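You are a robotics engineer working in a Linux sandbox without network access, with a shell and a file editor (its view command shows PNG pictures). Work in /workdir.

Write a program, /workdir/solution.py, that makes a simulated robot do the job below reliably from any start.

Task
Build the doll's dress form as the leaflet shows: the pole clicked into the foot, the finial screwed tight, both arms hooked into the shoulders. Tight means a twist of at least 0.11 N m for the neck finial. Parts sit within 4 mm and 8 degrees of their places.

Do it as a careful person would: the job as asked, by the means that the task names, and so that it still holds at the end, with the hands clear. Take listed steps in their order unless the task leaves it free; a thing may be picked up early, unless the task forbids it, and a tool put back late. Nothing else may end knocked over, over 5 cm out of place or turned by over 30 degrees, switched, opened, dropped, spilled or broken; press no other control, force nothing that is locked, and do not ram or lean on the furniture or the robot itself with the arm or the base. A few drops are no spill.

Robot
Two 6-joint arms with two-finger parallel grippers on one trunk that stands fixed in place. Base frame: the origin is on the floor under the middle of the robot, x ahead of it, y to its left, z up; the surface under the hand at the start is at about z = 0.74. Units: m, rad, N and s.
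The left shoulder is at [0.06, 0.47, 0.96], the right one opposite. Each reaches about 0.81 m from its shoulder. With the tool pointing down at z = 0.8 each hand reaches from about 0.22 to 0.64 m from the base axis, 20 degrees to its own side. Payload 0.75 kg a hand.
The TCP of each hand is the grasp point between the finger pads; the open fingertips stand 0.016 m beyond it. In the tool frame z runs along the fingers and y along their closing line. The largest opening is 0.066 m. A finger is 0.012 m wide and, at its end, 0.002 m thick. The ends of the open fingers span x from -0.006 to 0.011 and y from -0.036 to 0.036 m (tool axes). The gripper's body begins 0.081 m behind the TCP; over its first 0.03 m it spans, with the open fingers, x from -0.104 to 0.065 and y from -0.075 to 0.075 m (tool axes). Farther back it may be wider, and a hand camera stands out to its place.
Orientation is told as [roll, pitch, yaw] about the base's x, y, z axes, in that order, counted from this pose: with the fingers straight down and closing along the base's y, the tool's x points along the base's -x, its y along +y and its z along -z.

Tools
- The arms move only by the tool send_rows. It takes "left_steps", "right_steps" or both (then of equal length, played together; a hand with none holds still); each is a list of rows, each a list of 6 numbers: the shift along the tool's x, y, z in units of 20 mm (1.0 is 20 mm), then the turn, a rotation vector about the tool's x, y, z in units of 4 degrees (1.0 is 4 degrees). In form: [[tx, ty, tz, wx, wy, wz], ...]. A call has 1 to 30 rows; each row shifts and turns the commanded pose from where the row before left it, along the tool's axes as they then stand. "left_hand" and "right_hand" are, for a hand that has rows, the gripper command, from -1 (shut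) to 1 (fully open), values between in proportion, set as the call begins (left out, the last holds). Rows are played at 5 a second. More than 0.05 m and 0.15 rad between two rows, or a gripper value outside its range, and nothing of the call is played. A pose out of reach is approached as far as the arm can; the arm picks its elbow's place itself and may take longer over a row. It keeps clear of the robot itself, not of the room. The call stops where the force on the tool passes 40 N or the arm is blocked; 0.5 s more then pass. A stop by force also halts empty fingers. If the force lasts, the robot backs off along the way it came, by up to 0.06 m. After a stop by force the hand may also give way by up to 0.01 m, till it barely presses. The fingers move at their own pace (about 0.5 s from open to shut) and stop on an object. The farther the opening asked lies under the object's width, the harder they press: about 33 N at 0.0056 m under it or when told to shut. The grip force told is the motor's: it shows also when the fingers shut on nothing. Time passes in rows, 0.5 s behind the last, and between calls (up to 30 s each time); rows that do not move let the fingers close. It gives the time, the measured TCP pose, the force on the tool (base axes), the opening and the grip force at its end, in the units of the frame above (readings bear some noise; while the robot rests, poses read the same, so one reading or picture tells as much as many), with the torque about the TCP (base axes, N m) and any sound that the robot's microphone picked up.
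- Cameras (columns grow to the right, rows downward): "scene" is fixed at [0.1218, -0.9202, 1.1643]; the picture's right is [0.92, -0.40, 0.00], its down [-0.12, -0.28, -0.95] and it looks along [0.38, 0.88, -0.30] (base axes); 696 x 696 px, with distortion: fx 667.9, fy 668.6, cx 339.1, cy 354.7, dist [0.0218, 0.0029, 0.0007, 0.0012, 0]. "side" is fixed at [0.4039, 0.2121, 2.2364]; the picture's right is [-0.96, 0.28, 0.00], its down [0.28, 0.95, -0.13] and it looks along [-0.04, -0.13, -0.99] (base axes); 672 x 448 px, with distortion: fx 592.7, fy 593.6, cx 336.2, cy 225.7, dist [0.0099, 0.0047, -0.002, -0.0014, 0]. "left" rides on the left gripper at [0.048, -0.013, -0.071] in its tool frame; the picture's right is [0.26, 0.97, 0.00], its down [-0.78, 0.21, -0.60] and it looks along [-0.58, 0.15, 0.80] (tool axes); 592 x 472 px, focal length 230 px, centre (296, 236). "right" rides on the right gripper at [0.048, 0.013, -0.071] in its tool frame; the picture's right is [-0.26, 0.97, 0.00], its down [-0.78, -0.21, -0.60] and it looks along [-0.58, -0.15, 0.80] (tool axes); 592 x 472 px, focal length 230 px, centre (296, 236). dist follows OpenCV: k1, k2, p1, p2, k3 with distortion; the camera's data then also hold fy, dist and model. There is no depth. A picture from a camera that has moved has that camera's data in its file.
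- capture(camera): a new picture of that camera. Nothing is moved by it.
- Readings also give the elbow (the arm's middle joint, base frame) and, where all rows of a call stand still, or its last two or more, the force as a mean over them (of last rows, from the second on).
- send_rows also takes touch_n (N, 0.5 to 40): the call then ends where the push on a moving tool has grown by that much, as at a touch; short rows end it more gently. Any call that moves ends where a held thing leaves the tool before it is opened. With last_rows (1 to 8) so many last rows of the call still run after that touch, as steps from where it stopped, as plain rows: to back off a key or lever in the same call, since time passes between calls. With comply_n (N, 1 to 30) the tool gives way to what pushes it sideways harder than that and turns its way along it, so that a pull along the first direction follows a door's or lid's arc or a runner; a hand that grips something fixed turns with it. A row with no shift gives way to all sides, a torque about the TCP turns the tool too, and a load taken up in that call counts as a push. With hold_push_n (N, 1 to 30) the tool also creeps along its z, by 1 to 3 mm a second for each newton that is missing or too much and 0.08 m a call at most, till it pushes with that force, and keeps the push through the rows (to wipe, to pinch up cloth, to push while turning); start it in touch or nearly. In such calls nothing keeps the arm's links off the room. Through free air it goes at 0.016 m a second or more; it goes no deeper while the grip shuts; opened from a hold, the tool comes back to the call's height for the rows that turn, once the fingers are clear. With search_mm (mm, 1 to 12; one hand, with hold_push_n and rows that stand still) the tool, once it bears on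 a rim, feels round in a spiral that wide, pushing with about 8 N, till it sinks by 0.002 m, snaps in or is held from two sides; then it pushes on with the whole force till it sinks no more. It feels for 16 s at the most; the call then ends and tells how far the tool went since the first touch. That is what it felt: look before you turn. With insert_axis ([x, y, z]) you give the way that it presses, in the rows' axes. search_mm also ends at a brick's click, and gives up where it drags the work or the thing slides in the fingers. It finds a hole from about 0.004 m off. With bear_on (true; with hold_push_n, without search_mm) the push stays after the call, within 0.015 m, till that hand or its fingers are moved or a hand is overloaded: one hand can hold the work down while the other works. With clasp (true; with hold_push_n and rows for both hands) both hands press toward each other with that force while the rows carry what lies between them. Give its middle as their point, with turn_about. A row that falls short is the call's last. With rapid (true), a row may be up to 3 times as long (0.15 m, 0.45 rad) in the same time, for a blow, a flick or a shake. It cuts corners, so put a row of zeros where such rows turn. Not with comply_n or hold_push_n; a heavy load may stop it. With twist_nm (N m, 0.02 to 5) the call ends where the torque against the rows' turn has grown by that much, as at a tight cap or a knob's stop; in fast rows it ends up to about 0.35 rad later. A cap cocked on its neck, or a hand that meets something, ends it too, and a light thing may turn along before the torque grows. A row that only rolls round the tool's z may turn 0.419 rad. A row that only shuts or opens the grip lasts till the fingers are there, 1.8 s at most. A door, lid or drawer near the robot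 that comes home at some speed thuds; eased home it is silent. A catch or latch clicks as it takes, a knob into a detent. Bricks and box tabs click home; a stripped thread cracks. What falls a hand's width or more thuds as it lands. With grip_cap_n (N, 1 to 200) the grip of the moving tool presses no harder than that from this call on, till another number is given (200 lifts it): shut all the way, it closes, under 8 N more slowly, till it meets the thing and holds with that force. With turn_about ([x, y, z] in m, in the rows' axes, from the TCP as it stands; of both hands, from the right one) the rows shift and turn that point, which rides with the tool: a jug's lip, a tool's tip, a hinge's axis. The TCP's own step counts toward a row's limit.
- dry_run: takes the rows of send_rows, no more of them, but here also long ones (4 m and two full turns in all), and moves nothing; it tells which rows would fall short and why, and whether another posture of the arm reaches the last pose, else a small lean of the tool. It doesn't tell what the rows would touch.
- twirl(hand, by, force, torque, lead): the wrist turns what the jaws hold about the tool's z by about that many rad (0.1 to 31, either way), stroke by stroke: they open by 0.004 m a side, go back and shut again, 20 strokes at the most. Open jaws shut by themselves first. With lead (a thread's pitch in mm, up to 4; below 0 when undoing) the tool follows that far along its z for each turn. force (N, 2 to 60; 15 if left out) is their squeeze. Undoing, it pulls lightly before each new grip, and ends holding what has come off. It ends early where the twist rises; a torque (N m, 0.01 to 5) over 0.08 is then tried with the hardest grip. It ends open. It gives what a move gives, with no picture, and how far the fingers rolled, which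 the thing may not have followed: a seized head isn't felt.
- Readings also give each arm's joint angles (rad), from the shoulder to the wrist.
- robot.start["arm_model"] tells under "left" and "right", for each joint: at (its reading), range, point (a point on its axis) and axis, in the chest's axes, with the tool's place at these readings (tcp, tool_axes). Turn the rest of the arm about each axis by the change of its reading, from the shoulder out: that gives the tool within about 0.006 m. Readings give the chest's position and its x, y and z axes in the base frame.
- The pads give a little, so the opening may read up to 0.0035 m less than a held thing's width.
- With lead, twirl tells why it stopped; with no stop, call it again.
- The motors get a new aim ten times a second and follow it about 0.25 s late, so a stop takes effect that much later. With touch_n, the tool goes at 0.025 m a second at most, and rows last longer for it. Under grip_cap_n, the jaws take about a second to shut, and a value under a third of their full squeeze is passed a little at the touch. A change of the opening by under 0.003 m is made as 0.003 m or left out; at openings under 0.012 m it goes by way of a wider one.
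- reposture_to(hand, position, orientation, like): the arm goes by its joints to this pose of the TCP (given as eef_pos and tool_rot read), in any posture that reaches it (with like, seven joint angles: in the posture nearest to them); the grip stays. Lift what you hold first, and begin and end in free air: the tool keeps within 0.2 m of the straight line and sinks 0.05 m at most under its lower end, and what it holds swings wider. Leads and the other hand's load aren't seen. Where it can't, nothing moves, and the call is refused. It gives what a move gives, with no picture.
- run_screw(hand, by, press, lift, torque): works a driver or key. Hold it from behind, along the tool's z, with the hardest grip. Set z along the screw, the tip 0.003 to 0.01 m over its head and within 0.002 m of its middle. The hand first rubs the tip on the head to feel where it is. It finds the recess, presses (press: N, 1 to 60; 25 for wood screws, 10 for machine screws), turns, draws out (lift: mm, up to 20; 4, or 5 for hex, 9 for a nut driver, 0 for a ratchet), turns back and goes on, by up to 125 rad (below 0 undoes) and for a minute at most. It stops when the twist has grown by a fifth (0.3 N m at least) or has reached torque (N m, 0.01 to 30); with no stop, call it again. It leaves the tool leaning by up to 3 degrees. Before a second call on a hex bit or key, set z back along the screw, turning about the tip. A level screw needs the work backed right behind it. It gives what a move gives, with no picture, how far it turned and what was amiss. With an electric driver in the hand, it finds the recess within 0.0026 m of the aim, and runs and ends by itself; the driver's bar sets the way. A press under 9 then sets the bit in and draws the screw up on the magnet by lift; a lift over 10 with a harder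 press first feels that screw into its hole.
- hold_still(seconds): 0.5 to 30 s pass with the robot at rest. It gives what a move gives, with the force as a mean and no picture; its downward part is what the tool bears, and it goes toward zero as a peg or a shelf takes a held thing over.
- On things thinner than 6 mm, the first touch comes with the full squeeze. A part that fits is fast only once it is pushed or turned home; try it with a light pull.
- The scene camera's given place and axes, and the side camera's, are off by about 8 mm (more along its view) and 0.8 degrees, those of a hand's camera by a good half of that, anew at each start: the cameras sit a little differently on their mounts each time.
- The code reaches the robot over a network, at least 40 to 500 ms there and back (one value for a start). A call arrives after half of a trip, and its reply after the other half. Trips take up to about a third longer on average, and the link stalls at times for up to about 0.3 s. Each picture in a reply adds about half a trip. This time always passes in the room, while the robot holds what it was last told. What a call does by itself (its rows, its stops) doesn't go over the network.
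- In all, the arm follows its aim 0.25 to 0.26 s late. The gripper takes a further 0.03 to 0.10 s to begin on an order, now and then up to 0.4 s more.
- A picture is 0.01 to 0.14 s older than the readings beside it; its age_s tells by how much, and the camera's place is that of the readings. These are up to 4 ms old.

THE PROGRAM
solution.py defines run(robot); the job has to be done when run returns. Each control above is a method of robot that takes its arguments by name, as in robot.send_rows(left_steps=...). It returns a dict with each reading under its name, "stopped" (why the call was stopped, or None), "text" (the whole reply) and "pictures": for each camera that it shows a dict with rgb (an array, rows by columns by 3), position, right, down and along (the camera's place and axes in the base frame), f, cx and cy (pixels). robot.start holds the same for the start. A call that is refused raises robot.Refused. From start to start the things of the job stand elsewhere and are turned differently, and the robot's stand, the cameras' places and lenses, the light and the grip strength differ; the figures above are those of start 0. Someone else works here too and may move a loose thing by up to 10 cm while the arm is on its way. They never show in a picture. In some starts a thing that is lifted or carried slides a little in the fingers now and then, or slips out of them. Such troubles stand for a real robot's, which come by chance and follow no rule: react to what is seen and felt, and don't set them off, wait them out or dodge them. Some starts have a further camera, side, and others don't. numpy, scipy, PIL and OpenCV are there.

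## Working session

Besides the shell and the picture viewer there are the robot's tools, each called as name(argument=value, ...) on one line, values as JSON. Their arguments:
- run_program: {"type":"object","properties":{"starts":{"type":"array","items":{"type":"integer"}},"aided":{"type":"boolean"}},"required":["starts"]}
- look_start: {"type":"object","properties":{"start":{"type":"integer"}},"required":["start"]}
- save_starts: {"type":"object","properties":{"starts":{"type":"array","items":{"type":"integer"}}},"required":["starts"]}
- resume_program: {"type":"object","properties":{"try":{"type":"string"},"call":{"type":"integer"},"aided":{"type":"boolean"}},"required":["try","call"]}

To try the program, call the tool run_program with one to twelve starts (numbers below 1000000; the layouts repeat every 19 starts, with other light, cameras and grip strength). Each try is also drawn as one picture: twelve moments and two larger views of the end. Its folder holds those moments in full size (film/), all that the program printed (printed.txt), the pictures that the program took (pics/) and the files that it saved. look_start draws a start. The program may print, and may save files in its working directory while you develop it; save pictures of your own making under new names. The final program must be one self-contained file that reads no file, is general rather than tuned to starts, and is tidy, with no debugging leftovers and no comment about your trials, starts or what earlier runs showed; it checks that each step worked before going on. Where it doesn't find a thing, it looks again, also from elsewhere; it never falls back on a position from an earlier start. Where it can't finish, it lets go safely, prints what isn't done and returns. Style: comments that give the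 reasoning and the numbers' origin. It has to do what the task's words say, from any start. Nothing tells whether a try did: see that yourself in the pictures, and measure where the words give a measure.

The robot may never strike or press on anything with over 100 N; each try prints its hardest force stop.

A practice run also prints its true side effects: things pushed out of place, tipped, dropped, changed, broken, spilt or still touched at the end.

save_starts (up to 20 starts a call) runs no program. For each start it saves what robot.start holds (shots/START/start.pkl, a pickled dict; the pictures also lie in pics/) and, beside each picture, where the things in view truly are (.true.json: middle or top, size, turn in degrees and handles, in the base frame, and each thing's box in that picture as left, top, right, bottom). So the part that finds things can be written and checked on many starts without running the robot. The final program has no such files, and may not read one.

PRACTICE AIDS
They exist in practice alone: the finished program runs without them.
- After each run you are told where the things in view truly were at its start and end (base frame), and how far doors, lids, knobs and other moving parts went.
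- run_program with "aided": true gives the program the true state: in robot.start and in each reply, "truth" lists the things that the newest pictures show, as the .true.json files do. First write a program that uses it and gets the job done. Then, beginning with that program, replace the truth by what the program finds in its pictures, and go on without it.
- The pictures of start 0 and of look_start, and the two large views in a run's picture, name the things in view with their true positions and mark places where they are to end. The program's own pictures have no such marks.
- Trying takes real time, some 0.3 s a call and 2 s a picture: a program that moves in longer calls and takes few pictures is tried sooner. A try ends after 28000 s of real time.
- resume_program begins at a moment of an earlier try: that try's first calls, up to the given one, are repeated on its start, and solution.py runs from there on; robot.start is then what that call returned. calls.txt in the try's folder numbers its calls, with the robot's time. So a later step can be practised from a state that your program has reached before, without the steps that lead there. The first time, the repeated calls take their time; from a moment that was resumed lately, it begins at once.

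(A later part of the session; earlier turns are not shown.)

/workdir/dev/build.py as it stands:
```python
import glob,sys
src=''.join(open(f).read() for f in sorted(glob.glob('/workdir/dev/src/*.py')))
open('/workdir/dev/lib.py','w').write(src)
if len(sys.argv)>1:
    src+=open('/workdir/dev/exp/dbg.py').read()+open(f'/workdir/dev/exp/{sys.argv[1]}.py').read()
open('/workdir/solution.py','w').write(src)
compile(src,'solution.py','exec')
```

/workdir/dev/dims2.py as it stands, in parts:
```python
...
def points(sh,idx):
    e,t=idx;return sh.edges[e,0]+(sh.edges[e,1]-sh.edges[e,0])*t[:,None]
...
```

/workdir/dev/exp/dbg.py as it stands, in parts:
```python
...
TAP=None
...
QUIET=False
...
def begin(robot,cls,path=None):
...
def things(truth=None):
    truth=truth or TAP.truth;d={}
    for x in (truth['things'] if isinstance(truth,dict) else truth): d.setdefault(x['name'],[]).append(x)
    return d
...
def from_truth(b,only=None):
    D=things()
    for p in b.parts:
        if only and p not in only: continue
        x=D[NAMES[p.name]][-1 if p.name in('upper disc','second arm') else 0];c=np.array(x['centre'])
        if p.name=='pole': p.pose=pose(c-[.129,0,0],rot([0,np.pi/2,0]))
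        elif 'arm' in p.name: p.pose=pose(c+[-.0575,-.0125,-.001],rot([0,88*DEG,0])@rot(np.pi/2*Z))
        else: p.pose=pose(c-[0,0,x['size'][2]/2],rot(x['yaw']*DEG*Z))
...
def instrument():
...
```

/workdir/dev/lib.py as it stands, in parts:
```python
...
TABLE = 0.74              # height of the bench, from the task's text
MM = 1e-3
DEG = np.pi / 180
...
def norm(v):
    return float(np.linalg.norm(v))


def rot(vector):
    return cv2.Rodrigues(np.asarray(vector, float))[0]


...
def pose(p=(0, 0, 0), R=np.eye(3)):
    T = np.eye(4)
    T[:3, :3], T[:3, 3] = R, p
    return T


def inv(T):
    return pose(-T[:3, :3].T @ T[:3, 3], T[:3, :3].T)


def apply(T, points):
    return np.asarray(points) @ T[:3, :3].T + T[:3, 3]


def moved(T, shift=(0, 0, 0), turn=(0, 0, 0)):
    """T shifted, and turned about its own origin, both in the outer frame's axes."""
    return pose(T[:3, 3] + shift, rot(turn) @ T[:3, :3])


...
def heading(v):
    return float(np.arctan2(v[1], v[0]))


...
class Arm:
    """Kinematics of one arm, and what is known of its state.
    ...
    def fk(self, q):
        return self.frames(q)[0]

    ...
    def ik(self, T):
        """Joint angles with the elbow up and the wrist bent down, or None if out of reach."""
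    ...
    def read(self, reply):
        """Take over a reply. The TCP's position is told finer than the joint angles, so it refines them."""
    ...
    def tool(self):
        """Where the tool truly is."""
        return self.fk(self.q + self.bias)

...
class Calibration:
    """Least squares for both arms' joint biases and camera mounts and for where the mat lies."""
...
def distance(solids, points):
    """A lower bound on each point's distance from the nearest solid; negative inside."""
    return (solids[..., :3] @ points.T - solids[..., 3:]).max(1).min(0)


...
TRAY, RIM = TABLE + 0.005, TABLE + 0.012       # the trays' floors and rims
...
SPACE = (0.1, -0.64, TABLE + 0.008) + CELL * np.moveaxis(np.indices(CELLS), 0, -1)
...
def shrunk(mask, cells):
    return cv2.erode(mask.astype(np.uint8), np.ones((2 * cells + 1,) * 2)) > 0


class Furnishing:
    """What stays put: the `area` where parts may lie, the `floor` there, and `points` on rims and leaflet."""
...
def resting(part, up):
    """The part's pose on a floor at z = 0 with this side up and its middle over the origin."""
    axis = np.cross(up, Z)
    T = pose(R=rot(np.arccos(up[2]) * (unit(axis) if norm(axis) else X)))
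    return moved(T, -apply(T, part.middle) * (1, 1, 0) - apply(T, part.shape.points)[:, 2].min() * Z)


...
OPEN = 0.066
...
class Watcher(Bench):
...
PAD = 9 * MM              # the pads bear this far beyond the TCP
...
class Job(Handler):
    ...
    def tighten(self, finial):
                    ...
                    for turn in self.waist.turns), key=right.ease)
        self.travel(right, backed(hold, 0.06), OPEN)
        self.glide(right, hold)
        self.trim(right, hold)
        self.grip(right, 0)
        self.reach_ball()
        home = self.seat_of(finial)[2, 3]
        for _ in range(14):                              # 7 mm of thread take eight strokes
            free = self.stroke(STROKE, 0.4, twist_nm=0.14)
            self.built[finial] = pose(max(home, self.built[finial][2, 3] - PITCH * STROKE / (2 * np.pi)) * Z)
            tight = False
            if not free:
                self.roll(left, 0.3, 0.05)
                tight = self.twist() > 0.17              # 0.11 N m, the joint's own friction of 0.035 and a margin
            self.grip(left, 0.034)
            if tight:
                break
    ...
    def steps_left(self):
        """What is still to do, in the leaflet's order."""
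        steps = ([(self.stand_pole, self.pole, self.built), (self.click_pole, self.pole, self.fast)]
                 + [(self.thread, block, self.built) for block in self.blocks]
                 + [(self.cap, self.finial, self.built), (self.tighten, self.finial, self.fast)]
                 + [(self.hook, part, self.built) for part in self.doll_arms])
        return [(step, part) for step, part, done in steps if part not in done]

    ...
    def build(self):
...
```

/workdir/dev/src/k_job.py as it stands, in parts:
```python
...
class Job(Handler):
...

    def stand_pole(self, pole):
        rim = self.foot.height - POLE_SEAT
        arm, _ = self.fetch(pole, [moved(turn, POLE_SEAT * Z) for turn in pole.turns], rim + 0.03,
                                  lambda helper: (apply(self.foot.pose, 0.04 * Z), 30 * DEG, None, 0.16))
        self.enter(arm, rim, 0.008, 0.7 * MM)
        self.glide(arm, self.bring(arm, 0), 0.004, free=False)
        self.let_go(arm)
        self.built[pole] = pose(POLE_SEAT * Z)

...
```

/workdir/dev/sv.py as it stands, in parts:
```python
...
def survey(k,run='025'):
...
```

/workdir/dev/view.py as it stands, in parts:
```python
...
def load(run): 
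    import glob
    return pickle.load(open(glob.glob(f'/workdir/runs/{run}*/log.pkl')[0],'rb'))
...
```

```bash
cd /workdir/dev && cat exp/dbg.py exp/full.py off.py fv.py view.py vz.py; ls /workdir /workdir/runs | head -80
```

```text
# ---- dev only
import pickle,os,sys,time,traceback,copy
np.set_printoptions(precision=1,suppress=True,linewidth=200)
class Tap:
    def __init__(s,robot): s.r=robot;s.start=robot.start;s.Refused=robot.Refused;s.n=0;s.calls=[];s.truth=robot.start.get('truth');s.t=0;s.tag='';s.pic=None;s.moves=[];s.shots=[];s.fits=[]
    def __getattr__(s,k):
        if k.startswith('_'): raise AttributeError(k)
        def f(**a):
            s.n+=1;r=getattr(s.r,k)(**a)
            if r.get('truth'): s.truth=r['truth']
            if k=='capture': s.pic=r['pictures'][a['camera']]
            s.t=r.get('time_s',s.t)
            if r.get('stopped'): say('STOPPED',r['stopped'])
            for l in r.get('text','').split('\n'):
                if not l.startswith(('left_','right_','chest','time_s','left joints','right joints','stop','the commanded')) and l.strip() and k not in('capture','dry_run'): say(l[:300])
            s.calls.append((k,a,{x:y for x,y in r.items() if x not in('pictures','truth')}));return r
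        return f
TAP=None
_follow,_look,_fit=Body.follow,Body.look,fit
def follow(s,arm,path,**k):
    q0=arm.q.copy();d,f=arm.droop.copy(),arm.friction.copy();ok=_follow(s,arm,path,**k)
    TAP.moves.append(dict(n=TAP.n,arm=arm.name,q0=q0,q=arm.q.copy(),goal=path[-1]-arm.bias,droop=d,friction=f,force=arm.force,k=k,rows=len(path),gap=arm.gap,tag=TAP.tag,e=offset(arm.fk(path[-1]),arm.tool)));return ok
def look(s,arm,*a,**k):
    n=len(s.calibration.sights);v=_look(s,arm,*a,**k);v.i=len(TAP.shots)
    TAP.shots.append(dict(TAP.pic,cam=arm.name,tag=TAP.tag,T=v.camera,grid=len(s.calibration.sights)>n,q={a.name:a.q.copy() for a in s.arms},tool={a.name:a.tool for a in s.arms},gap={a.name:a.gap for a in s.arms},mount=arm.mount,truth=TAP.truth,n=TAP.n));return v
def fit(shape,T,views,spread,pivot=np.zeros(3),held_by=None,solids=NO_SOLIDS,**k):
    out=_fit(shape,T,views,spread,pivot,held_by,solids,**k)
    if not QUIET and sys._getframe(2).f_code.co_name!='<listcomp>' or not QUIET and sys._getframe(1).f_code.co_name!='fit_resting': TAP.fits.append(dict(n=TAP.n,tag=TAP.tag,support=out[1],step=offset(T,out[0]),T=out[0],T0=T,spread=spread,pivot=pivot,held=held_by and held_by.name,shape=getattr(shape,'name','form'),views=[(getattr(v,'i',-1),edge_points(shape,v.tools[held_by]@out[0] if held_by else out[0],v,solids,pivot)[0].astype(np.float32)) for v in views]))
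    return out
QUIET=False
Body.follow,Body.look=follow,look
def scene(tag='',cam='scene'):
    TAP.capture(camera=cam);TAP.shots.append(dict(TAP.pic,cam=cam,tag=tag,truth=TAP.truth,n=TAP.n))
def save(s):
    pickle.dump(dict(moves=TAP.moves,shots=TAP.shots,fits=TAP.fits,start=TAP.start,calls=TAP.calls,x=s.calibration.x,arms={a.name:dict(bias=a.bias,mount=a.mount) for a in s.arms}),open('log.pkl','wb'))
class _P(pickle.Pickler):
    def persistent_id(s,o):
        if isinstance(o,type) and o.__name__ in('Arm','Part','Shape','Calibration','View','Furnishing'): return o.__name__
        if o is TAP: return 'TAP'
    def reducer_override(s,o):
        if type(o).__name__ in('Arm','Part','Shape','Calibration','View','Furnishing'):
            import copyreg
            return copyreg._reconstructor,(type(o),object,None),o.__dict__
        return NotImplemented
class _U(pickle.Unpickler):
    def persistent_load(s,k): return TAP if k=='TAP' else globals()[k]
def keep(s,name,**extra):
    d=dict(s.__dict__);d.pop('survey',0);d['reply']={k:v for k,v in s.reply.items() if k not in('pictures','truth')}
    with open(f'ck_{name}.pkl','wb') as f: _P(f).dump((d,extra,{k:v for k,v in TAP.start.items() if k!='pictures'},TAP.n,TAP.truth))
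    say('CK',name)
def begin(robot,cls,path=None):
    global TAP
    TAP=Tap(robot)
    if path is None: b=cls(TAP);extra={}
    else:
        import glob
        d,extra,TAP.start,TAP.n,TAP.truth=_U(open(glob.glob('/workdir/runs/%s*/ck_%s.pkl'%path if '_' not in path[0] else '/workdir/runs/%s/ck_%s.pkl'%path)[0],'rb')).load()
        b=cls.__new__(cls);b.__dict__.update(d)
        for p,new in zip(b.parts,kit()): new.pose,new.seat,new.rest=p.pose,getattr(p,'seat',None),getattr(p,'rest',None);p.__dict__.update(new.__dict__)
    b.__dict__.update(extra.pop('_set',{}))
    for p in b.parts: p.shape.name=p.name
    return b,extra
NAMES={'foot':'dress form foot','pole':'square pole','sleeve':'pole sleeve','hip':'hip block','lower disc':'waist disc','upper disc':'waist disc','waist':'waist block','chest':'chest block','shoulder':'shoulder block','neck':'neck block','finial':'neck finial','first arm':'padded arm','second arm':'padded arm'}
def things(truth=None):
    truth=truth or TAP.truth;d={}
    for x in (truth['things'] if isinstance(truth,dict) else truth): d.setdefault(x['name'],[]).append(x)
    return d
def tr(name): return ' '.join('%s y%.0f t%.0f'%(x['centre'],x['yaw'],x['tilt']) for x in things().get(NAMES[name],[]))
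def from_truth(b,only=None):
    D=things()
    for p in b.parts:
        if only and p not in only: continue
        x=D[NAMES[p.name]][-1 if p.name in('upper disc','second arm') else 0];c=np.array(x['centre'])
        if p.name=='pole': p.pose=pose(c-[.129,0,0],rot([0,np.pi/2,0]))
        elif 'arm' in p.name: p.pose=pose(c+[-.0575,-.0125,-.001],rot([0,88*DEG,0])@rot(np.pi/2*Z))
        else: p.pose=pose(c-[0,0,x['size'][2]/2],rot(x['yaw']*DEG*Z))
def err(arm,T): return np.round(offset(T,arm.tool)*1e3,1)
def show(T): return '%s r%s'%((T[:3,3]*1e3).round(1),(rotvec(T)/DEG).round(1))

def say(*a):
    t=' '.join(map(str,a));open('dbg.txt','a').write('[%d %.0f] %s\n'%(TAP.n,TAP.t,t))
def spy(cls,name,after=None,before=None):
    f=getattr(cls,name)
    @functools.wraps(f)
    def g(s,*a,**k):
        if before: before(s,*a,**k)
        r=f(s,*a,**k)
        if after: after(s,r,*a,**k)
        return r
    setattr(cls,name,g)
def rel(b,arm):
    p=arm.held;T=inv(b.place(p.seat))@arm.tool@p.pose
    return '%s r%s'%((apply(T,p.end)-p.end)*1e3,rotvec(T)/DEG)
def instrument():
    def tag(n):
        def f(s,p): TAP.tag=p.name;say('==',n,p.name)
        return f
    def done(n):
        def f(s,r,p):
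            s.doubted=None;keep(s,n+'_'+p.name.split()[0]);say('done',TAP.truth and tr(p.name),'| foot',TAP.truth and tr('foot'),show(s.foot.pose))
        return f
    for n in('stand_pole','click_pole','thread','cap','tighten','hook'): spy(Job,n,done(n),tag(n))
    spy(Job,'plan',lambda s,r,p,w:say('plan',r[0].name,'tilt %.0f'%(np.arccos(-r[1][2,2])/DEG),'az %.0f %.0f'%(heading((p.pose@r[1])[:3,2])/DEG,heading((r[2][1][0]@r[1])[:3,2])/DEG),'drop',r[2][3]))
    spy(Job,'pick',lambda s,r,p,a,g:say('picked gap %.1f'%(a.gap*1e3)))
    spy(Job,'compare',lambda s,r,a,*x:say('compare',rel(s,a),'sup',np.round([f['support']*100 for f in TAP.fits[-6:]]),'F',a.force))
    spy(Job,'trim',lambda s,r,a,*x,**k:a.held and say('trim',r,rel(s,a)))
    spy(Job,'leave',None,lambda s,a,*x:say('leave',rel(s,a),'F',a.force))
    spy(Job,'seated',lambda s,r,p,*x:say('seated',p.name,r,'%.2f'%TAP.fits[-1]['support'],TAP.fits[-1]['step']*1e3))
    spy(Job,'twist',lambda s,r:say('twist',r))
    spy(Job,'stroke',lambda s,r,*a,**k:say('stroke',r,'q6 %.2f'%s.left.q[5],'tq',s.reply['left_torque'][2],'gap',s.left.gap))
    spy(Job,'turn_form',lambda s,r,*a:say('turned',show(s.foot.pose),TAP.truth and tr('shoulder'),TAP.truth and tr('foot')))
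    spy(Job,'search',lambda s,r,p:say('search',p.name,show(p.pose),TAP.truth and tr(p.name)))
    spy(Job,'survey',lambda s,r:say('survey missing',[p.name for p in s.parts if p.pose is None],len(s.calibration.sights)))
    spy(Job,'free_hands',None,lambda s:say('free_hands',traceback.format_exc(-2)[-400:] if sys.exc_info()[0] else ''))
def dev(robot,path=None,fix=None):
    instrument();b,_=begin(robot,Job,path)
    try:
        if path: b.survey=lambda:b.__dict__.pop('survey')
        if fix: fix(b)
        b.build();b.free_hands()
    except BaseException: say(traceback.format_exc());traceback.print_exc(-2,file=sys.stdout)
    print('left:',[p.name for _,p in b.steps_left()]);save(b)
def run(robot): dev(robot)
# offline access to a checkpoint:  from off import *; b,extra=ck('016','all')
import sys
exec(open('/workdir/dev/lib.py').read());exec(open('/workdir/dev/exp/dbg.py').read())
class _R:
    start={};Refused=Exception
def ck(run,name,cls=None): return begin(_R(),cls or Handler,(run,name))
from view import load,label,mont,bgr
def views(run,b):
    L=load(run);A={a.name:a for a in b.arms};V={};keepq={a:(a.q,a.gap) for a in b.arms}
    for i,s in enumerate(L['shots']):
        if s['cam'] in A:
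            for a in b.arms: a.q=s['q'][a.name];a.gap=s['gap'][a.name]
            V[i]=View(s,s['T'],A[s['cam']],b.arms);V[i].raw=s['rgb'];V[i].i=i;V[i].truth=s.get('truth');V[i].tag=s['tag']
    for a in b.arms: a.q,a.gap=keepq[a]
    return V,L
QUIET=True
# fv.py RUN [fit idxs] cols size : overlay logged fits
from view import *
np.set_printoptions(precision=1,suppress=True,linewidth=200)
L=load(sys.argv[1]);F=L['fits'];S=L['shots']
if len(sys.argv)<3:
    for i,f in enumerate(F): print(i,f['n'],f['tag'],f['shape'],'%.2f'%f['support'],f['step']*1e3,[(a,len(b)) for a,b in f['views']])
    sys.exit()
size=int(sys.argv[4]) if len(sys.argv)>4 else 400;ims=[]
for i in eval(sys.argv[2]):
    for k,a in F[i]['views']:
        if k<0: continue
        r=a if len(a) else np.array([[0,0],[592,472.]]);c=(r.min(0)+r.max(0))/2;z=size/max(np.ptp(r,axis=0).max()*1.25,60)
        im=cv2.warpAffine((255*(bgr(S[k])/255.)**.8).astype(np.uint8),np.c_[np.eye(2)*z,size/2-z*c].astype(float),(size,size),flags=cv2.INTER_CUBIC)
        for p in (a-c)*z+size/2: cv2.circle(im,(int(p[0]*8),int(p[1]*8)),6,(255,255,0),-1,16,3)
        ims.append(label(im,'f%d s%d %s %s %.2f'%(i,k,S[k]['cam'][0],F[i]['shape'],F[i]['support'])))
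mont(ims,'/workdir/pics/v.png',int(sys.argv[3]) if len(sys.argv)>3 else 4)
import sys,pickle,cv2,numpy as np
from mont import mont
def load(run): 
    import glob
    return pickle.load(open(glob.glob(f'/workdir/runs/{run}*/log.pkl')[0],'rb'))
def bgr(s): return np.ascontiguousarray(s['rgb'][...,::-1])
def label(im,t):
    cv2.putText(im,t,(4,16),0,0.55,(0,0,0),3);cv2.putText(im,t,(4,16),0,0.55,(0,255,255),1);return im
if __name__=='__main__':
    # view.py run idxs [cols] [crop x0,y0,x1,y1] [scale]
    L=load(sys.argv[1]);S=L['shots']
    if len(sys.argv)<3:
        print([(i,s['cam'],s['tag']) for i,s in enumerate(S)]);sys.exit()
    idx=eval(sys.argv[2]);cols=int(sys.argv[3]) if len(sys.argv)>3 else 3
    ims=[]
    for i in idx:
        im=bgr(S[i])
        if len(sys.argv)>4 and sys.argv[4]!='-':
            x0,y0,x1,y1=eval(sys.argv[4]);im=im[y0:y1,x0:x1]
        if len(sys.argv)>5: im=cv2.resize(im,None,fx=float(sys.argv[5]),fy=float(sys.argv[5]),interpolation=cv2.INTER_CUBIC)
        ims.append(label(im.copy(),f"{i} {S[i]['cam']} {S[i]['tag']}"))
    mont(ims,'/workdir/pics/v.png',cols)
from view import *
from lib import *
import copy,time
np.set_printoptions(precision=2,suppress=True,linewidth=200)
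def views_of(run):
    """rebuild Views from a dev log, with the final calibration"""
    L=load(run);st=L['start'];arms=[Arm(h,st) for h in('left','right')];A={a.name:a for a in arms};V={}
    cal=Calibration(arms)
    old='read' in L['shots'][0]
    if old or 1:
        for a in arms:
            if 'pictures' in st: cal.locate(a,st['pictures'][a.name])
    def setq(s):
        for a in arms:
            if old: a.read(s['read'])
            else: a.q=s['q'][a.name];a.gap=s['gap'][a.name]
    if old:
        for s in L['shots']:
            if s['cam'] in A: setq(s);cal.locate(A[s['cam']],s)
    else:
        for a in arms: a.bias,a.mount=L['arms'][a.name]['bias'],L['arms'][a.name]['mount']
    for i,s in enumerate(L['shots']):
        if s['cam'] in A:
            setq(s);a=A[s['cam']]
            if old: T=cal.locate(a,s)
            else: T=s['T'] if s['n']>40 or 'keepT' in L else a.tool@a.mount
            V[i]=View(s,T,a,arms);V[i].raw=s['rgb'];V[i].tag=s['tag'];V[i].i=i;V[i].truth=s.get('truth')
    return V,A,L
def overlay(view,items,size=400,pad=1.25,text='',gamma=.8):
    q=[edge_points(sh,T,view,NO_SOLIDS,np.zeros(3))[0] for sh,T in items];a=np.concatenate(q)
    if len(a)==0: a=np.array([[0,0],[592,472.]])
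    c=(a.min(0)+a.max(0))/2;z=size/max(np.ptp(a,axis=0).max()*pad,40)
    im=cv2.warpAffine((255*(view.raw[...,::-1]/255.)**gamma).astype(np.uint8),np.c_[np.eye(2)*z,size/2-z*c],(size,size),flags=cv2.INTER_CUBIC)
    for u,col in zip(q,[(255,255,0),(0,255,0),(255,0,255),(0,255,255)]*9):
        for p in (u-c)*z+size/2: cv2.circle(im,(int(p[0]*8),int(p[1]*8)),7,col,-1,16,3)
    return label(im,f'{getattr(view,"i","")} {text}')
/workdir:
dev
pics
runs
shots
solution.py
start0

/workdir/runs:
002_start3
003_start0
004_start0
005_start0
005_start15
005_start7
006_start15
006_start7
007_start7
008_start0
009_start0
010_start0
011_start0
012_start0
013_start0
014_start0
015_start0
016_start0
017_start0
018_start0
019_start0
020_start0
021_start0
022_start0
023_start0
024_start0
025_start1
025_start10
025_start13
025_start15
025_start2
025_start3
025_start5
025_start8
```

```bash
cd /workdir/dev && python3 - <<'E'
import re
p='src/k_job.py';s=open(p).read()
s=s.replace('''    def stand_pole(self, pole):
        rim''','''    def stand_pole(self, pole):
        # The foot looks the same from four sides. Its x is taken across the robot, so the form will face it.
        self.foot.pose = max((self.foot.pose @ turn for turn in self.foot.turns), key=lambda T: T[1, 0])
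        rim''')
open(p,'w').write(s)
p='exp/dbg.py';s=open(p).read()
s=s.replace("if not QUIET and sys._getframe(2).f_code.co_name!='<listcomp>' or not QUIET and sys._getframe(1).f_code.co_name!='fit_resting':","if not QUIET and sys._getframe(2).f_code.co_name!='find':")
open(p,'w').write(s)
E
python3 build.py full
```

```text
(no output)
```

run_program(starts=[0,1,2,13], aided=true)

```text
start 0: the program ran to its end; ended at 0 s after 0 calls; force stops 0; side effects: none; picture: runs/026_start0/film.png
truly, at the start (base frame, m): dress form foot middle [0.43, 0.06, 0.754], turned -90.0 degrees; pole sleeve middle [0.524, -0.291, 0.77], turned 80.0 degrees; hip block middle [0.3, 0.245, 0.768], turned -90.0 degrees; waist disc middle [0.3, 0.38, 0.749], turned -90.0 degrees; waist block middle [0.4, 0.245, 0.759], turned -90.0 degrees; waist disc middle [0.421, 0.375, 0.749], turned -115.0 degrees; chest block middle [0.5, 0.245, 0.763], turned -90.0 degrees; shoulder block middle [0.5, 0.38, 0.755], turned -90.0 degrees; neck block middle [0.5, -0.21, 0.757], turned -90.0 degrees; padded arm middle [0.365, -0.173, 0.753], turned -90.0 degrees; padded arm middle [0.365, -0.258, 0.753], turned -90.0 degrees; square pole middle [0.402, -0.09, 0.762], turned -90.0 degrees; neck finial middle [0.5, -0.15, 0.761], turned -90.0 degrees; form block tray middle [0.4, 0.31, 0.746], turned -90.0 degrees; form fittings tray middle [0.4, -0.19, 0.748], turned -90.0 degrees
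truly, at the end (base frame, m): dress form foot middle [0.43, 0.06, 0.754], turned -90.0 degrees; pole sleeve middle [0.524, -0.291, 0.77], turned 80.0 degrees; hip block middle [0.3, 0.245, 0.768], turned -90.0 degrees; waist disc middle [0.3, 0.38, 0.749], turned -90.0 degrees; waist block middle [0.4, 0.245, 0.759], turned -90.0 degrees; waist disc middle [0.421, 0.375, 0.749], turned -115.0 degrees; chest block middle [0.5, 0.245, 0.763], turned -90.0 degrees; shoulder block middle [0.5, 0.38, 0.755], turned -90.0 degrees; neck block middle [0.5, -0.21, 0.757], turned -90.0 degrees; padded arm middle [0.365, -0.173, 0.753], turned -90.0 degrees; padded arm middle [0.365, -0.258, 0.753], turned -90.0 degrees; square pole middle [0.402, -0.09, 0.762], turned -90.0 degrees; neck finial middle [0.5, -0.15, 0.761], turned -90.0 degrees; form block tray middle [0.4, 0.31, 0.746], turned -90.0 degrees; form fittings tray middle [0.4, -0.19, 0.748], turned -90.0 degrees
Traceback (most recent call last):
  File "solution.py", line 997, in clearance
    np.linalg.norm(points - elbow - np.outer(share, wrist - elbow), axis=1).min() - FOREARM,
    ~~~~~~~~~~~~~~~~~~~~~~~~~~~~~~~~~~~~~~~~~~~~~~~~~~~~~~~~~~~~~~~~~~~~~~~~~~~^^
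ValueError: zero-size array to reduction operation minimum which has no identity
left: ['pole', 'pole', 'sleeve', 'hip', 'lower disc', 'waist', 'upper disc', 'chest', 'shoulder', 'neck', 'finial', 'finial', 'first arm', 'second arm']

start 1: the program ran to its end; ended at 0 s after 0 calls; force stops 0; side effects: none; picture: runs/026_start1/film.png
truly, at the start (base frame, m): dress form foot middle [0.43, 0.01, 0.754], turned -90.0 degrees; pole sleeve middle [0.582, -0.277, 0.765], turned -15.0 degrees; hip block middle [0.3, 0.195, 0.768], turned -90.0 degrees; waist disc middle [0.341, 0.337, 0.749], turned 38.0 degrees; waist block middle [0.4, 0.195, 0.759], turned -90.0 degrees; waist disc middle [0.404, 0.433, 0.744], turned -176.0 degrees; chest block middle [0.5, 0.195, 0.763], turned -90.0 degrees; shoulder block middle [0.498, 0.309, 0.755], turned 28.0 degrees; neck block middle [0.493, -0.279, 0.757], turned 42.0 degrees; padded arm middle [0.365, -0.223, 0.753], turned -90.0 degrees; padded arm middle [0.365, -0.308, 0.753], turned -90.0 degrees; square pole middle [0.402, -0.14, 0.762], turned -90.0 degrees; neck finial middle [0.5, -0.2, 0.761], turned -90.0 degrees; form block tray middle [0.4, 0.26, 0.746], turned -90.0 degrees; form fittings tray middle [0.4, -0.24, 0.748], turned -90.0 degrees
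truly, at the end (base frame, m): dress form foot middle [0.43, 0.01, 0.754], turned -90.0 degrees; pole sleeve middle [0.582, -0.277, 0.765], turned -15.0 degrees; hip block middle [0.3, 0.195, 0.768], turned -90.0 degrees; waist disc middle [0.341, 0.337, 0.749], turned 38.0 degrees; waist block middle [0.4, 0.195, 0.759], turned -90.0 degrees; waist disc middle [0.404, 0.433, 0.744], turned -176.0 degrees; chest block middle [0.5, 0.195, 0.763], turned -90.0 degrees; shoulder block middle [0.498, 0.309, 0.755], turned 28.0 degrees; neck block middle [0.493, -0.279, 0.757], turned 42.0 degrees; padded arm middle [0.365, -0.223, 0.753], turned -90.0 degrees; padded arm middle [0.365, -0.308, 0.753], turned -90.0 degrees; square pole middle [0.402, -0.14, 0.762], turned -90.0 degrees; neck finial middle [0.5, -0.2, 0.761], turned -90.0 degrees; form block tray middle [0.4, 0.26, 0.746], turned -90.0 degrees; form fittings tray middle [0.4, -0.24, 0.748], turned -90.0 degrees
Traceback (most recent call last):
  File "solution.py", line 997, in clearance
    np.linalg.norm(points - elbow - np.outer(share, wrist - elbow), axis=1).min() - FOREARM,
    ~~~~~~~~~~~~~~~~~~~~~~~~~~~~~~~~~~~~~~~~~~~~~~~~~~~~~~~~~~~~~~~~~~~~~~~~~~~^^
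ValueError: zero-size array to reduction operation minimum which has no identity
left: ['pole', 'pole', 'sleeve', 'hip', 'lower disc', 'waist', 'upper disc', 'chest', 'shoulder', 'neck', 'finial', 'finial', 'first arm', 'second arm']

start 2: the program ran to its end; ended at 0 s after 0 calls; force stops 0; side effects: none; picture: runs/026_start2/film.png
truly, at the start (base frame, m): dress form foot middle [0.48, 0.01, 0.754], turned -90.0 degrees; pole sleeve middle [0.631, -0.392, 0.765], turned 12.0 degrees; hip block middle [0.35, 0.195, 0.768], turned -90.0 degrees; waist disc middle [0.36, 0.336, 0.749], turned 158.0 degrees; waist block middle [0.45, 0.195, 0.759], turned -90.0 degrees; waist disc middle [0.461, 0.327, 0.749], turned 59.0 degrees; chest block middle [0.55, 0.195, 0.763], turned -90.0 degrees; shoulder block middle [0.55, 0.33, 0.755], turned -90.0 degrees; neck block middle [0.643, -0.331, 0.752], turned -19.0 degrees; padded arm middle [0.415, -0.223, 0.753], turned -90.0 degrees; padded arm middle [0.415, -0.308, 0.753], turned -90.0 degrees; square pole middle [0.452, -0.14, 0.762], turned -90.0 degrees; neck finial middle [0.55, -0.2, 0.761], turned -90.0 degrees; form block tray middle [0.45, 0.26, 0.746], turned -90.0 degrees; form fittings tray middle [0.45, -0.24, 0.748], turned -90.0 degrees
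truly, at the end (base frame, m): dress form foot middle [0.48, 0.01, 0.754], turned -90.0 degrees; pole sleeve middle [0.631, -0.392, 0.765], turned 12.0 degrees; hip block middle [0.35, 0.195, 0.768], turned -90.0 degrees; waist disc middle [0.36, 0.336, 0.749], turned 158.0 degrees; waist block middle [0.45, 0.195, 0.759], turned -90.0 degrees; waist disc middle [0.461, 0.327, 0.749], turned 59.0 degrees; chest block middle [0.55, 0.195, 0.763], turned -90.0 degrees; shoulder block middle [0.55, 0.33, 0.755], turned -90.0 degrees; neck block middle [0.643, -0.331, 0.752], turned -19.0 degrees; padded arm middle [0.415, -0.223, 0.753], turned -90.0 degrees; padded arm middle [0.415, -0.308, 0.753], turned -90.0 degrees; square pole middle [0.452, -0.14, 0.762], turned -90.0 degrees; neck finial middle [0.55, -0.2, 0.761], turned -90.0 degrees; form block tray middle [0.45, 0.26, 0.746], turned -90.0 degrees; form fittings tray middle [0.45, -0.24, 0.748], turned -90.0 degrees
Traceback (most recent call last):
  File "solution.py", line 997, in clearance
    np.linalg.norm(points - elbow - np.outer(share, wrist - elbow), axis=1).min() - FOREARM,
    ~~~~~~~~~~~~~~~~~~~~~~~~~~~~~~~~~~~~~~~~~~~~~~~~~~~~~~~~~~~~~~~~~~~~~~~~~~~^^
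ValueError: zero-size array to reduction operation minimum which has no identity
left: ['pole', 'pole', 'sleeve', 'hip', 'lower disc', 'waist', 'upper disc', 'chest', 'shoulder', 'neck', 'finial', 'finial', 'first arm', 'second arm']

start 13: the program ran to its end; ended at 0 s after 0 calls; force stops 0; side effects: none; picture: runs/026_start13/film.png
truly, at the start (base frame, m): dress form foot middle [0.53, 0.06, 0.754], turned -90.0 degrees; pole sleeve middle [0.639, -0.387, 0.765], turned 135.0 degrees; hip block middle [0.4, 0.245, 0.768], turned -90.0 degrees; waist disc middle [0.444, 0.385, 0.749], turned -98.0 degrees; waist block middle [0.5, 0.245, 0.759], turned -90.0 degrees; waist disc middle [0.521, 0.408, 0.749], turned 89.0 degrees; chest block middle [0.6, 0.245, 0.763], turned -90.0 degrees; shoulder block middle [0.601, 0.396, 0.755], turned -93.0 degrees; neck block middle [0.618, -0.223, 0.757], turned 88.0 degrees; padded arm middle [0.465, -0.172, 0.753], turned -90.0 degrees; padded arm middle [0.465, -0.257, 0.753], turned -90.0 degrees; square pole middle [0.502, -0.09, 0.762], turned -90.0 degrees; neck finial middle [0.6, -0.15, 0.761], turned -90.0 degrees; form block tray middle [0.5, 0.31, 0.746], turned -90.0 degrees; form fittings tray middle [0.5, -0.19, 0.748], turned -90.0 degrees
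truly, at the end (base frame, m): dress form foot middle [0.53, 0.06, 0.754], turned -90.0 degrees; pole sleeve middle [0.639, -0.387, 0.765], turned 135.0 degrees; hip block middle [0.4, 0.245, 0.768], turned -90.0 degrees; waist disc middle [0.444, 0.385, 0.749], turned -98.0 degrees; waist block middle [0.5, 0.245, 0.759], turned -90.0 degrees; waist disc middle [0.521, 0.408, 0.749], turned 89.0 degrees; chest block middle [0.6, 0.245, 0.763], turned -90.0 degrees; shoulder block middle [0.601, 0.396, 0.755], turned -93.0 degrees; neck block middle [0.618, -0.223, 0.757], turned 88.0 degrees; padded arm middle [0.465, -0.172, 0.753], turned -90.0 degrees; padded arm middle [0.465, -0.257, 0.753], turned -90.0 degrees; square pole middle [0.502, -0.09, 0.762], turned -90.0 degrees; neck finial middle [0.6, -0.15, 0.761], turned -90.0 degrees; form block tray middle [0.5, 0.31, 0.746], turned -90.0 degrees; form fittings tray middle [0.5, -0.19, 0.748], turned -90.0 degrees
Traceback (most recent call last):
  File "solution.py", line 997, in clearance
    np.linalg.norm(points - elbow - np.outer(share, wrist - elbow), axis=1).min() - FOREARM,
    ~~~~~~~~~~~~~~~~~~~~~~~~~~~~~~~~~~~~~~~~~~~~~~~~~~~~~~~~~~~~~~~~~~~~~~~~~~~^^
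ValueError: zero-size array to reduction operation minimum which has no identity
left: ['pole', 'pole', 'sleeve', 'hip', 'lower disc', 'waist', 'upper disc', 'chest', 'shoulder', 'neck', 'finial', 'finial', 'first arm', 'second arm']
```

```bash
cd /workdir/dev && cat sv.py t10.py truths.py; ls /workdir/shots | tr '\n' ' '; python3 - <<'E'
import pickle,json,glob
s=pickle.load(open('/workdir/shots/0/start.pkl','rb'));print(s.keys())
f=glob.glob('/workdir/shots/0/pics/*scene*.true.json')[0];d=json.load(open(f));print(str(d)[:1500])
E
```

```text
from off import *
import glob
def survey(k,run='025'):
    b,_=ck(f'{run}_start{k}/','survey') if 0 else begin(type('R',(),dict(start={},Refused=Exception))(),Handler,(f'{run}_start{k}/.' ,'survey')) if 0 else (None,None)
    global TAP
    d,extra,st,n,truth=_U(open(f'/workdir/runs/{run}_start{k}/ck_survey.pkl','rb')).load()
    b=Handler.__new__(Handler);b.__dict__.update(d);L=pickle.load(open(f'/workdir/runs/{run}_start{k}/log.pkl','rb'))
    for p,new in zip(b.parts,kit()): p.__dict__.update(new.__dict__)
    V=[];A={a.name:a for a in b.arms}
    for a in b.arms: a.read(L['start'])
    for a in b.arms: v=View(L['start']['pictures'][a.name],a.tool@a.mount,a,b.arms);v.raw=L['start']['pictures'][a.name]['rgb'];V.append(v)
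    for s in L['shots']:
        for a in b.arms: a.q=s['q'][a.name];a.gap=s['gap'][a.name]
        a=A[s['cam']];v=View(s,a.tool@a.mount,a,b.arms);v.raw=s['rgb'];v.grid=s['grid'];V.append(v)
    return b,V,things(L['start']['truth'])
from off import _U
from sv import *
import off
TRUE=pickle.load(open('true025.pkl','rb'));ims=[]
np.set_printoptions(precision=2)
_fr=off.fit_resting;LOG={}
def fr(part,*a,**k):
    o=_fr(part,*a,**k);LOG.setdefault(part.name,[]).append(o[1]);return o
off.fit_resting=fr
for k in map(int,sys.argv[1:]):
    b,V,D=survey(k);t=time.time();F=Furnishing(V);LOG.clear();find(b.parts,V,F,NO_SOLIDS);out=[]
    for p in b.parts:
        s=sorted(LOG.get(p.name,[]))[::-1]+[0,0];e='NONE'
        if p.pose is not None:
            e=min((offset(p.pose@u,T) for n,T in TRUE[k].items() if n.split()[-1]==p.name.split()[-1] for u in p.turns),key=lambda e:norm(e*[10,10,10,1,1,1]));e='%.1f/%.0f'%(norm(e[:3])*1e3,norm(e[3:])/DEG)
        out.append('%s %.2f>%.2f %s'%(p.name[:4],s[0],s[1],e))
    print(k,'%.1fs'%(time.time()-t),' | '.join(out))
import json,glob,pickle
ab={'dress form foot':'foot','form block tray':'Btray','form fittings tray':'Ftray','hip block':'hip','neck block':'neck','neck finial':'fin','padded arm':'arm','pole sleeve':'slv','shoulder block':'sho','square pole':'pole','waist block':'wst','waist disc':'disc','chest block':'chest','leaflet':'leaf'}
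for s in range(9,19):
    T={}
    for c in ['scene','side','left','right']:
        try: d=json.load(open(f'shots/{s}/pics/000_{c}.true.json'))
        except: continue
        for t in d['things']:
            T[(t['name'],tuple(t['centre']))]=t
    d=pickle.load(open(f'shots/{s}/start.pkl','rb'))
    print('==',s,len(d['pictures']),'scene',d['pictures']['scene']['position'].round(2))
    print('; '.join(f"{ab.get(n,n)} {c[0]:.3f},{c[1]:.3f},{t['foot_top_z'][0]:.3f} {t['yaw']:.0f}" for (n,c),t in sorted(T.items())))
0 1 10 11 12 13 14 15 16 17 18 2 3 4 5 6 7 8 9 dict_keys(['stopped', 'text', 'time_s', 'left_eef_pos', 'left_tool_rot', 'left_force', 'left_torque', 'left_finger_gap', 'left_grip_force', 'left_joint angles', 'left_elbow', 'right_eef_pos', 'right_tool_rot', 'right_force', 'right_torque', 'right_finger_gap', 'right_grip_force', 'right_joint angles', 'right_elbow', 'chest position', 'chest axes', 'pictures', 'arm_model'])
{'time_s': 0.0, 'things': [{'name': 'dress form foot', 'centre': [0.43, 0.06, 0.754], 'size': [0.124, 0.124, 0.028], 'yaw': -90.0, 'tilt': 0, 'foot_top_z': [0.74, 0.768], 'box': [238, 391, 314, 424]}, {'name': 'pole sleeve', 'centre': [0.524, -0.291, 0.77], 'size': [0.029, 0.029, 0.05], 'yaw': 80.0, 'tilt': 0, 'foot_top_z': [0.745, 0.795], 'box': [424, 456, 450, 502]}, {'name': 'hip block', 'centre': [0.3, 0.245, 0.768], 'size': [0.092, 0.058, 0.046], 'yaw': -90.0, 'tilt': 0, 'foot_top_z': [0.745, 0.791], 'box': [159, 351, 193, 389]}, {'name': 'waist disc', 'centre': [0.3, 0.38, 0.749], 'size': [0.073, 0.046, 0.009], 'yaw': -90.0, 'tilt': 0, 'foot_top_z': [0.745, 0.754], 'box': [152, 351, 170, 365]}, {'name': 'waist block', 'centre': [0.4, 0.245, 0.759], 'size': [0.072, 0.045, 0.028], 'yaw': -90.0, 'tilt': 0, 'foot_top_z': [0.745, 0.773], 'box':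 [217, 355, 243, 381]}, {'name': 'waist disc', 'centre': [0.421, 0.375, 0.749], 'size': [0.073, 0.046, 0.009], 'yaw': -115.0, 'tilt': 0, 'foot_top_z': [0.745, 0.754], 'box': [213, 344, 236, 359]}, {'name': 'chest block', 'centre': [0.5, 0.245, 0.763], 'size': [0.092, 0.058, 0.036], 'yaw': -90.0, 'tilt': 0, 'foot_top_z': [0.745, 0.781], 'box': [265, 343, 298, 374]}, {'name': 'shoulder block', 'centre': [0.5, 0.38, 0.755], 'size': [0.093, 0.059, 0.02], 'yaw': -90.0, 'tilt': 0, 'foot_top_z': [0.745, 0.765], 'box': [246, 335, 275, 355]}, {'name': 'neck block', 'centre': [0.5, -0.21, 0.757], 'size': [0.038, 0.038, 0.024], 'yaw': -90.0, 'til
```

```bash
cd /workdir/dev && python3 - <<'E'
import json,glob
for s in range(19):
    T={}
    for c in ['scene','side','left','right']:
        try: d=json.load(open(f'/workdir/shots/{s}/pics/000_{c}.true.json'))
        except: continue
        for t in d['things']: T[(t['name'],tuple(t['centre']))]=t
    names=[n for n,c in T]
    f=[t for (n,c),t in T.items() if 'foot' in n][0]
    print(s,len(T),f['centre'][:2],f['yaw'],[(t['centre'],t['size'],t['yaw']) for (n,c),t in T.items() if 'leaf' in n],[t['size'] for (n,c),t in T.items() if 'tray' in n and s==0])
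E
python3 - <<'E'
import sys;sys.path.insert(0,'/workdir/dev')
import os;os.chdir('/workdir/dev')
from sv import *
for k in (1,2,3,5,8,10,13,15):
    b,V,D=survey(k);F=Furnishing(V);p=F.points[F.points[:,2]>0.8];q=F.points[np.abs(F.points[:,2]-.748)<1e-4]
    a=SPACE[:,:,0][F.area]
    print(k,D['dress form foot'][0]['centre'][:2],'leaf',(q.min(0)*1e3).round(),(q.max(0)*1e3).round(),'area',(a.min(0)*1e3).round(),(a.max(0)*1e3).round())
E
```

```text
0 15 [0.43, 0.06] -90.0 [] [[0.28, 0.31, 0.012], [0.28, 0.31, 0.017]]
1 15 [0.43, 0.01] -90.0 [] []
2 15 [0.48, 0.01] -90.0 [] []
3 16 [0.43, 0.01] -90.0 [([0.693, -0.299, 0.873], [0.42, 0.193, 0.265], -90.0)] []
4 15 [0.43, 0.01] -90.0 [] []
5 15 [0.43, 0.01] -90.0 [] []
6 15 [0.43, 0.01] -90.0 [] []
7 16 [0.38, 0.01] -90.0 [([0.68, -0.23, 0.873], [0.42, 0.193, 0.265], -86.0)] []
8 16 [0.43, 0.11] -90.0 [([0.725, -0.167, 0.873], [0.42, 0.193, 0.265], -92.0)] []
9 15 [0.48, 0.01] -90.0 [] []
10 15 [0.38, 0.11] -90.0 [] []
11 15 [0.43, 0.11] -90.0 [] []
12 15 [0.43, 0.01] -90.0 [] []
13 15 [0.53, 0.06] -90.0 [] []
14 15 [0.43, 0.01] -90.0 [] []
15 15 [0.53, 0.01] -90.0 [] []
16 15 [0.43, 0.01] -90.0 [] []
17 16 [0.43, 0.01] -90.0 [([0.7, -0.248, 0.873], [0.42, 0.193, 0.265], -89.0)] []
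18 15 [0.43, 0.06] -90.0 [] []
1 [0.43, 0.01] leaf [ 628. -504.  748.] [724. -36. 748.] area [ 216. -564.  748.] [776. 604. 748.]
2 [0.48, 0.01] leaf [ 676. -508.  748.] [764. -36. 748.] area [ 260. -564.  748.] [776. 604. 748.]
3 [0.43, 0.01] leaf [ 600. -540.  748.] [720. -60. 748.] area [ 228. -568.  748.] [776. 604. 748.]
5 [0.43, 0.01] leaf [ 620. -528.  748.] [768.   0. 748.] area [ 220. -568.  748.] [776. 604. 748.]
8 [0.43, 0.11] leaf [ 620. -448.  748.] [764. 104. 748.] area [ 220. -472.  748.] [776. 656. 748.]
10 [0.38, 0.11] leaf [ 576. -448.  748.] [728.  80. 748.] area [ 176. -472.  748.] [776. 656. 748.]
13 [0.53, 0.06] leaf [ 680. -472.  748.] [760. -36. 748.] area [ 316. -520.  748.] [776. 656. 748.]
15 [0.53, 0.01] leaf [ 696. -460.  748.] [728. -28. 748.] area [ 316. -564.  748.] [776. 600. 748.]
```

```bash
cd /workdir/dev && sed -i 's/np.linalg.norm(points - elbow - np.outer(share, wrist - elbow), axis=1).min() - FOREARM,/np.linalg.norm(points - elbow - np.outer(share, wrist - elbow), axis=1).min(initial=1) - FOREARM,/' src/h_room.py && python3 build.py full && cat > fake.py <<'E'
# ideal robot, perfect vision: checks control flow and planning.  fake.py starts...
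import sys,json,os
exec(open('/workdir/dev/lib.py').read());exec(open('/workdir/dev/exp/dbg.py').read())
VERB=os.environ.get('V')
def layout(s):
    T={}
    for c in ['scene','side','left','right']:
        try: d=json.load(open(f'/workdir/shots/{s}/pics/000_{c}.true.json'))
        except: continue
        for t in d['things']: T[(t['name'],tuple(t['centre']))]=t
    return [T[k] for k in sorted(T)]
class Fake:
    class Refused(Exception): pass
    def __init__(s,k):
        s.start=pickle.load(open(f'/workdir/shots/{k}/start.pkl','rb'));s.start['truth']=layout(k)
        s.A={h:Arm(h,s.start) for h in('left','right')};s.t=0;s.strokes=0;s.b=None;s.tq=0.03
    def reply(s,stopped=None,heard=''):
        r=dict(stopped=stopped,heard=heard,time_s=s.t,text='')
        for h,a in s.A.items():
            r[h+'_joint angles']=np.insert(a.q,2,0);r[h+'_eef_pos']=a.fk(a.q)[:3,3];r[h+'_finger_gap']=a.gap;r[h+'_force']=[0,0,0];r[h+'_torque']=[0,0,s.tq]
        return r
    def send_rows(s,**k):
        stop=None;heard=''
        for h,a in s.A.items():
            rows=k.get(h+'_steps')
            if rows is None: continue
            assert 1<=len(rows)<=30
            for r in np.array(rows):
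                assert norm(r[:3])*.02<=.05 and norm(r[3:])*4*DEG<=(.15 if r[:5].any() else .419),r
                T=a.command;a.command=moved(T,T[:3,:3]@r[:3]*.02,T[:3,:3]@r[3:]*4*DEG)
                q=a.ik(a.command)
                if q is None or ((q<a.limits[:,0])|(q>a.limits[:,1])).any(): say('FAKE out of reach',h,q)
                elif np.abs(q-a.q).max()>.5: say('FAKE jump',h,q-a.q);a.q=q
                else: a.q=q
            s.t+=len(rows)*.2+.8
            g=k.get(h+'_hand')
            if g is not None:
                a.gap=(g+1)/2*OPEN
                if g==-1:
                    P=apply(a.tool,PAD*Z);p,T=min(s.b.things(),key=lambda x:distance(x[0].shape.solids,apply(inv(x[1]),P[None]))[0])
                    a.gap=p.width-2*MM if not(p is s.b.finial and p in s.b.built) else .02
            if 'twist_nm' in k:
                s.strokes+=1
                if s.strokes>7: stop='twist';s.tq=.25
            if s.b.pole in s.b.built and s.b.pole not in s.b.fast and a.gap<.012: heard='snap'
        return s.reply(stop,heard)
    def reposture_to(s,hand,**k): s.A[hand].command=s.A[hand].fk(s.A[hand].q);return s.reply()
    def hold_still(s,seconds): s.t+=seconds;return s.reply()
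    def capture(s,camera): s.t+=.5;return dict(s.reply(),pictures={camera:s.start['pictures'][camera]})
class View:
    def __init__(s,picture,camera,owner,arms): s.camera=camera;s.tools={a:a.tool for a in arms}
def fit(shape,T,*a,**k):
    TAP.fits.append(dict(support=1.,step=np.zeros(6)));return T,1.
def squared(p,T,v): return T
Calibration.locate=lambda s,a,p:a.tool@a.mount
Calibration.count=lambda s,a:9
Arm.FRICTION=Arm.FRICTION*0.05
def furnish(s,views):
    D=things();f=np.array(D['dress form foot'][0]['centre']);g=SPACE[:,:,0];x,y=g[...,0]-f[0],g[...,1]-f[1]
    paper=(x>.19)&(y<-.05)&(y>-.52);trays=(np.abs(x+.03)<.155)&(np.abs(np.abs(y)-.25)<.14)
    if 'leaflet' in D: c=D['leaflet'][0]['centre'];paper=(g[...,0]>c[0]-.09)&(np.abs(g[...,1]-c[1])<.21)
    s.area=(x>-.21)&shrunk(~paper,4);s.floor=np.where(trays,TRAY,TABLE);pts=[g[trays&~shrunk(trays,1)]*(1,1,0)+RIM*Z]
    for j in np.nonzero(paper.any(0))[0][::3]: pts.append(g[paper[:,j].argmax(),j]+np.outer(np.arange(0,.27,.012),Z+.36*X))
    s.points=np.concatenate(pts)
Furnishing.__init__=furnish
def spot(s,parts,views):
    from_truth(s,parts)
    for p in s.doll_arms:
        if p in parts:
            c=np.array(things()['padded arm'][p is s.doll_arms[1]]['centre']);T=pose(R=rot(-np.pi/2*Z)@rot([0,0,0]))
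            R=resting(p,p.ups[0]);R=pose(R=rot(-heading(R[:3,2])*Z))@R;p.pose=moved(R,[c[0],c[1]-.0125*np.sign(R[1,0]),TRAY])
    if s.pole in parts: s.pole.pose=moved(s.pole.pose,[0,0,0])
Watcher.spot=spot
def refit_form(s,*a,**k): pass
Watcher.refit_form=refit_form
keep=lambda s,n:None
instrument()
LINES=[]
def say(*a): LINES.append('[%d %.0f] '%(TAP.n,TAP.t)+' '.join(map(str,a)))
for k in map(int,sys.argv[1:]):
    LINES.clear();R=Fake(k);b,_=begin(R,Job);R.b=b;t=time.time()
    for a in b.arms: a.droop*=0
    try: b.build()
    except BaseException: traceback.print_exc(-3,file=sys.stdout)
    print('start',k,'calls',TAP.n,'sim %.0f'%TAP.t,'cpu %.0f'%(time.time()-t),'left',[p.name for _,p in b.steps_left()],'foot',(b.foot.pose[:2,3]*1e3).round())
    if VERB: print('\n'.join(l for l in LINES if any(w in l for w in VERB.split(','))))
E
V='==,plan,FAKE,free_hands,turned' timeout 500 python3 fake.py 0
```

```text
Trouble: no free way for the right hand.
Trouble: no free way for the right hand.
Traceback (most recent call last):
  File "<string>", line 1276, in fetch
  File "<string>", line 1034, in travel
  File "<string>", line 1036, in travel
Stuck: no free way for the right hand

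During handling of the above exception, another exception occurred:

Traceback (most recent call last):
  File "/workdir/dev/fake.py", line 83, in <module>
    try: b.build()
         ~~~~~~~^^
  File "<string>", line 1559, in build
  File "<string>", line 1521, in take_stock
KeyError: <__main__.Part object at 0x7fe2d6df1130>
start 0 calls 373 sim 786 cpu 10 left ['first arm', 'second arm'] foot [340.  70.]
[26 48] == stand_pole pole
[26 48] plan right tilt 80 az 180 90 drop 0
[44 85] == click_pole pole
[55 108] == thread sleeve
[55 108] plan right tilt 60 az 80 90 drop 0
[76 156] == thread hip
[76 156] plan left tilt 55 az -90 -90 drop 0
[98 207] == thread lower disc
[98 207] plan left tilt 45 az -90 -90 drop 0.02
[119 249] == thread waist
[119 249] plan left tilt 45 az -90 -90 drop 0
[138 283] == thread upper disc
[138 283] plan left tilt 30 az -115 -90 drop 0
[159 325] == thread chest
[159 325] plan left tilt 10 az -90 -90 drop 0
[179 362] == thread shoulder
[179 362] plan left tilt 5 az -90 -90 drop 0
[199 402] == thread neck
[199 402] plan right tilt 35 az 90 90 drop 0
[226 456] == cap finial
[226 456] plan right tilt 45 az 75 105 drop 0
[248 497] == tighten finial
[302 613] == hook first arm
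[314 652] turned [340.1  69.6 740. ] r[0. 0. 0.] [0.5, 0.38, 0.755] y-90 t0 [0.43, 0.06, 0.754] y-90 t0
[314 652] plan right tilt 90 az -76 90 drop 0
[323 674] free_hands Traceback (most recent call last):
  File "<string>", line 1034, in travel
  File "<string>", line 1036, in travel
Stuck: no free way for the right hand

[335 700] == hook second arm
[349 733] turned [340.1  69.6 740. ] r[  0.   0. 180.] [0.5, 0.38, 0.755] y-90 t0 [0.43, 0.06, 0.754] y-90 t0
[349 733] plan right tilt 90 az -76 90 drop 0
[361 759] free_hands Traceback (most recent call last):
  File "<string>", line 1034, in travel
  File "<string>", line 1036, in travel
Stuck: no free way for the right hand
```

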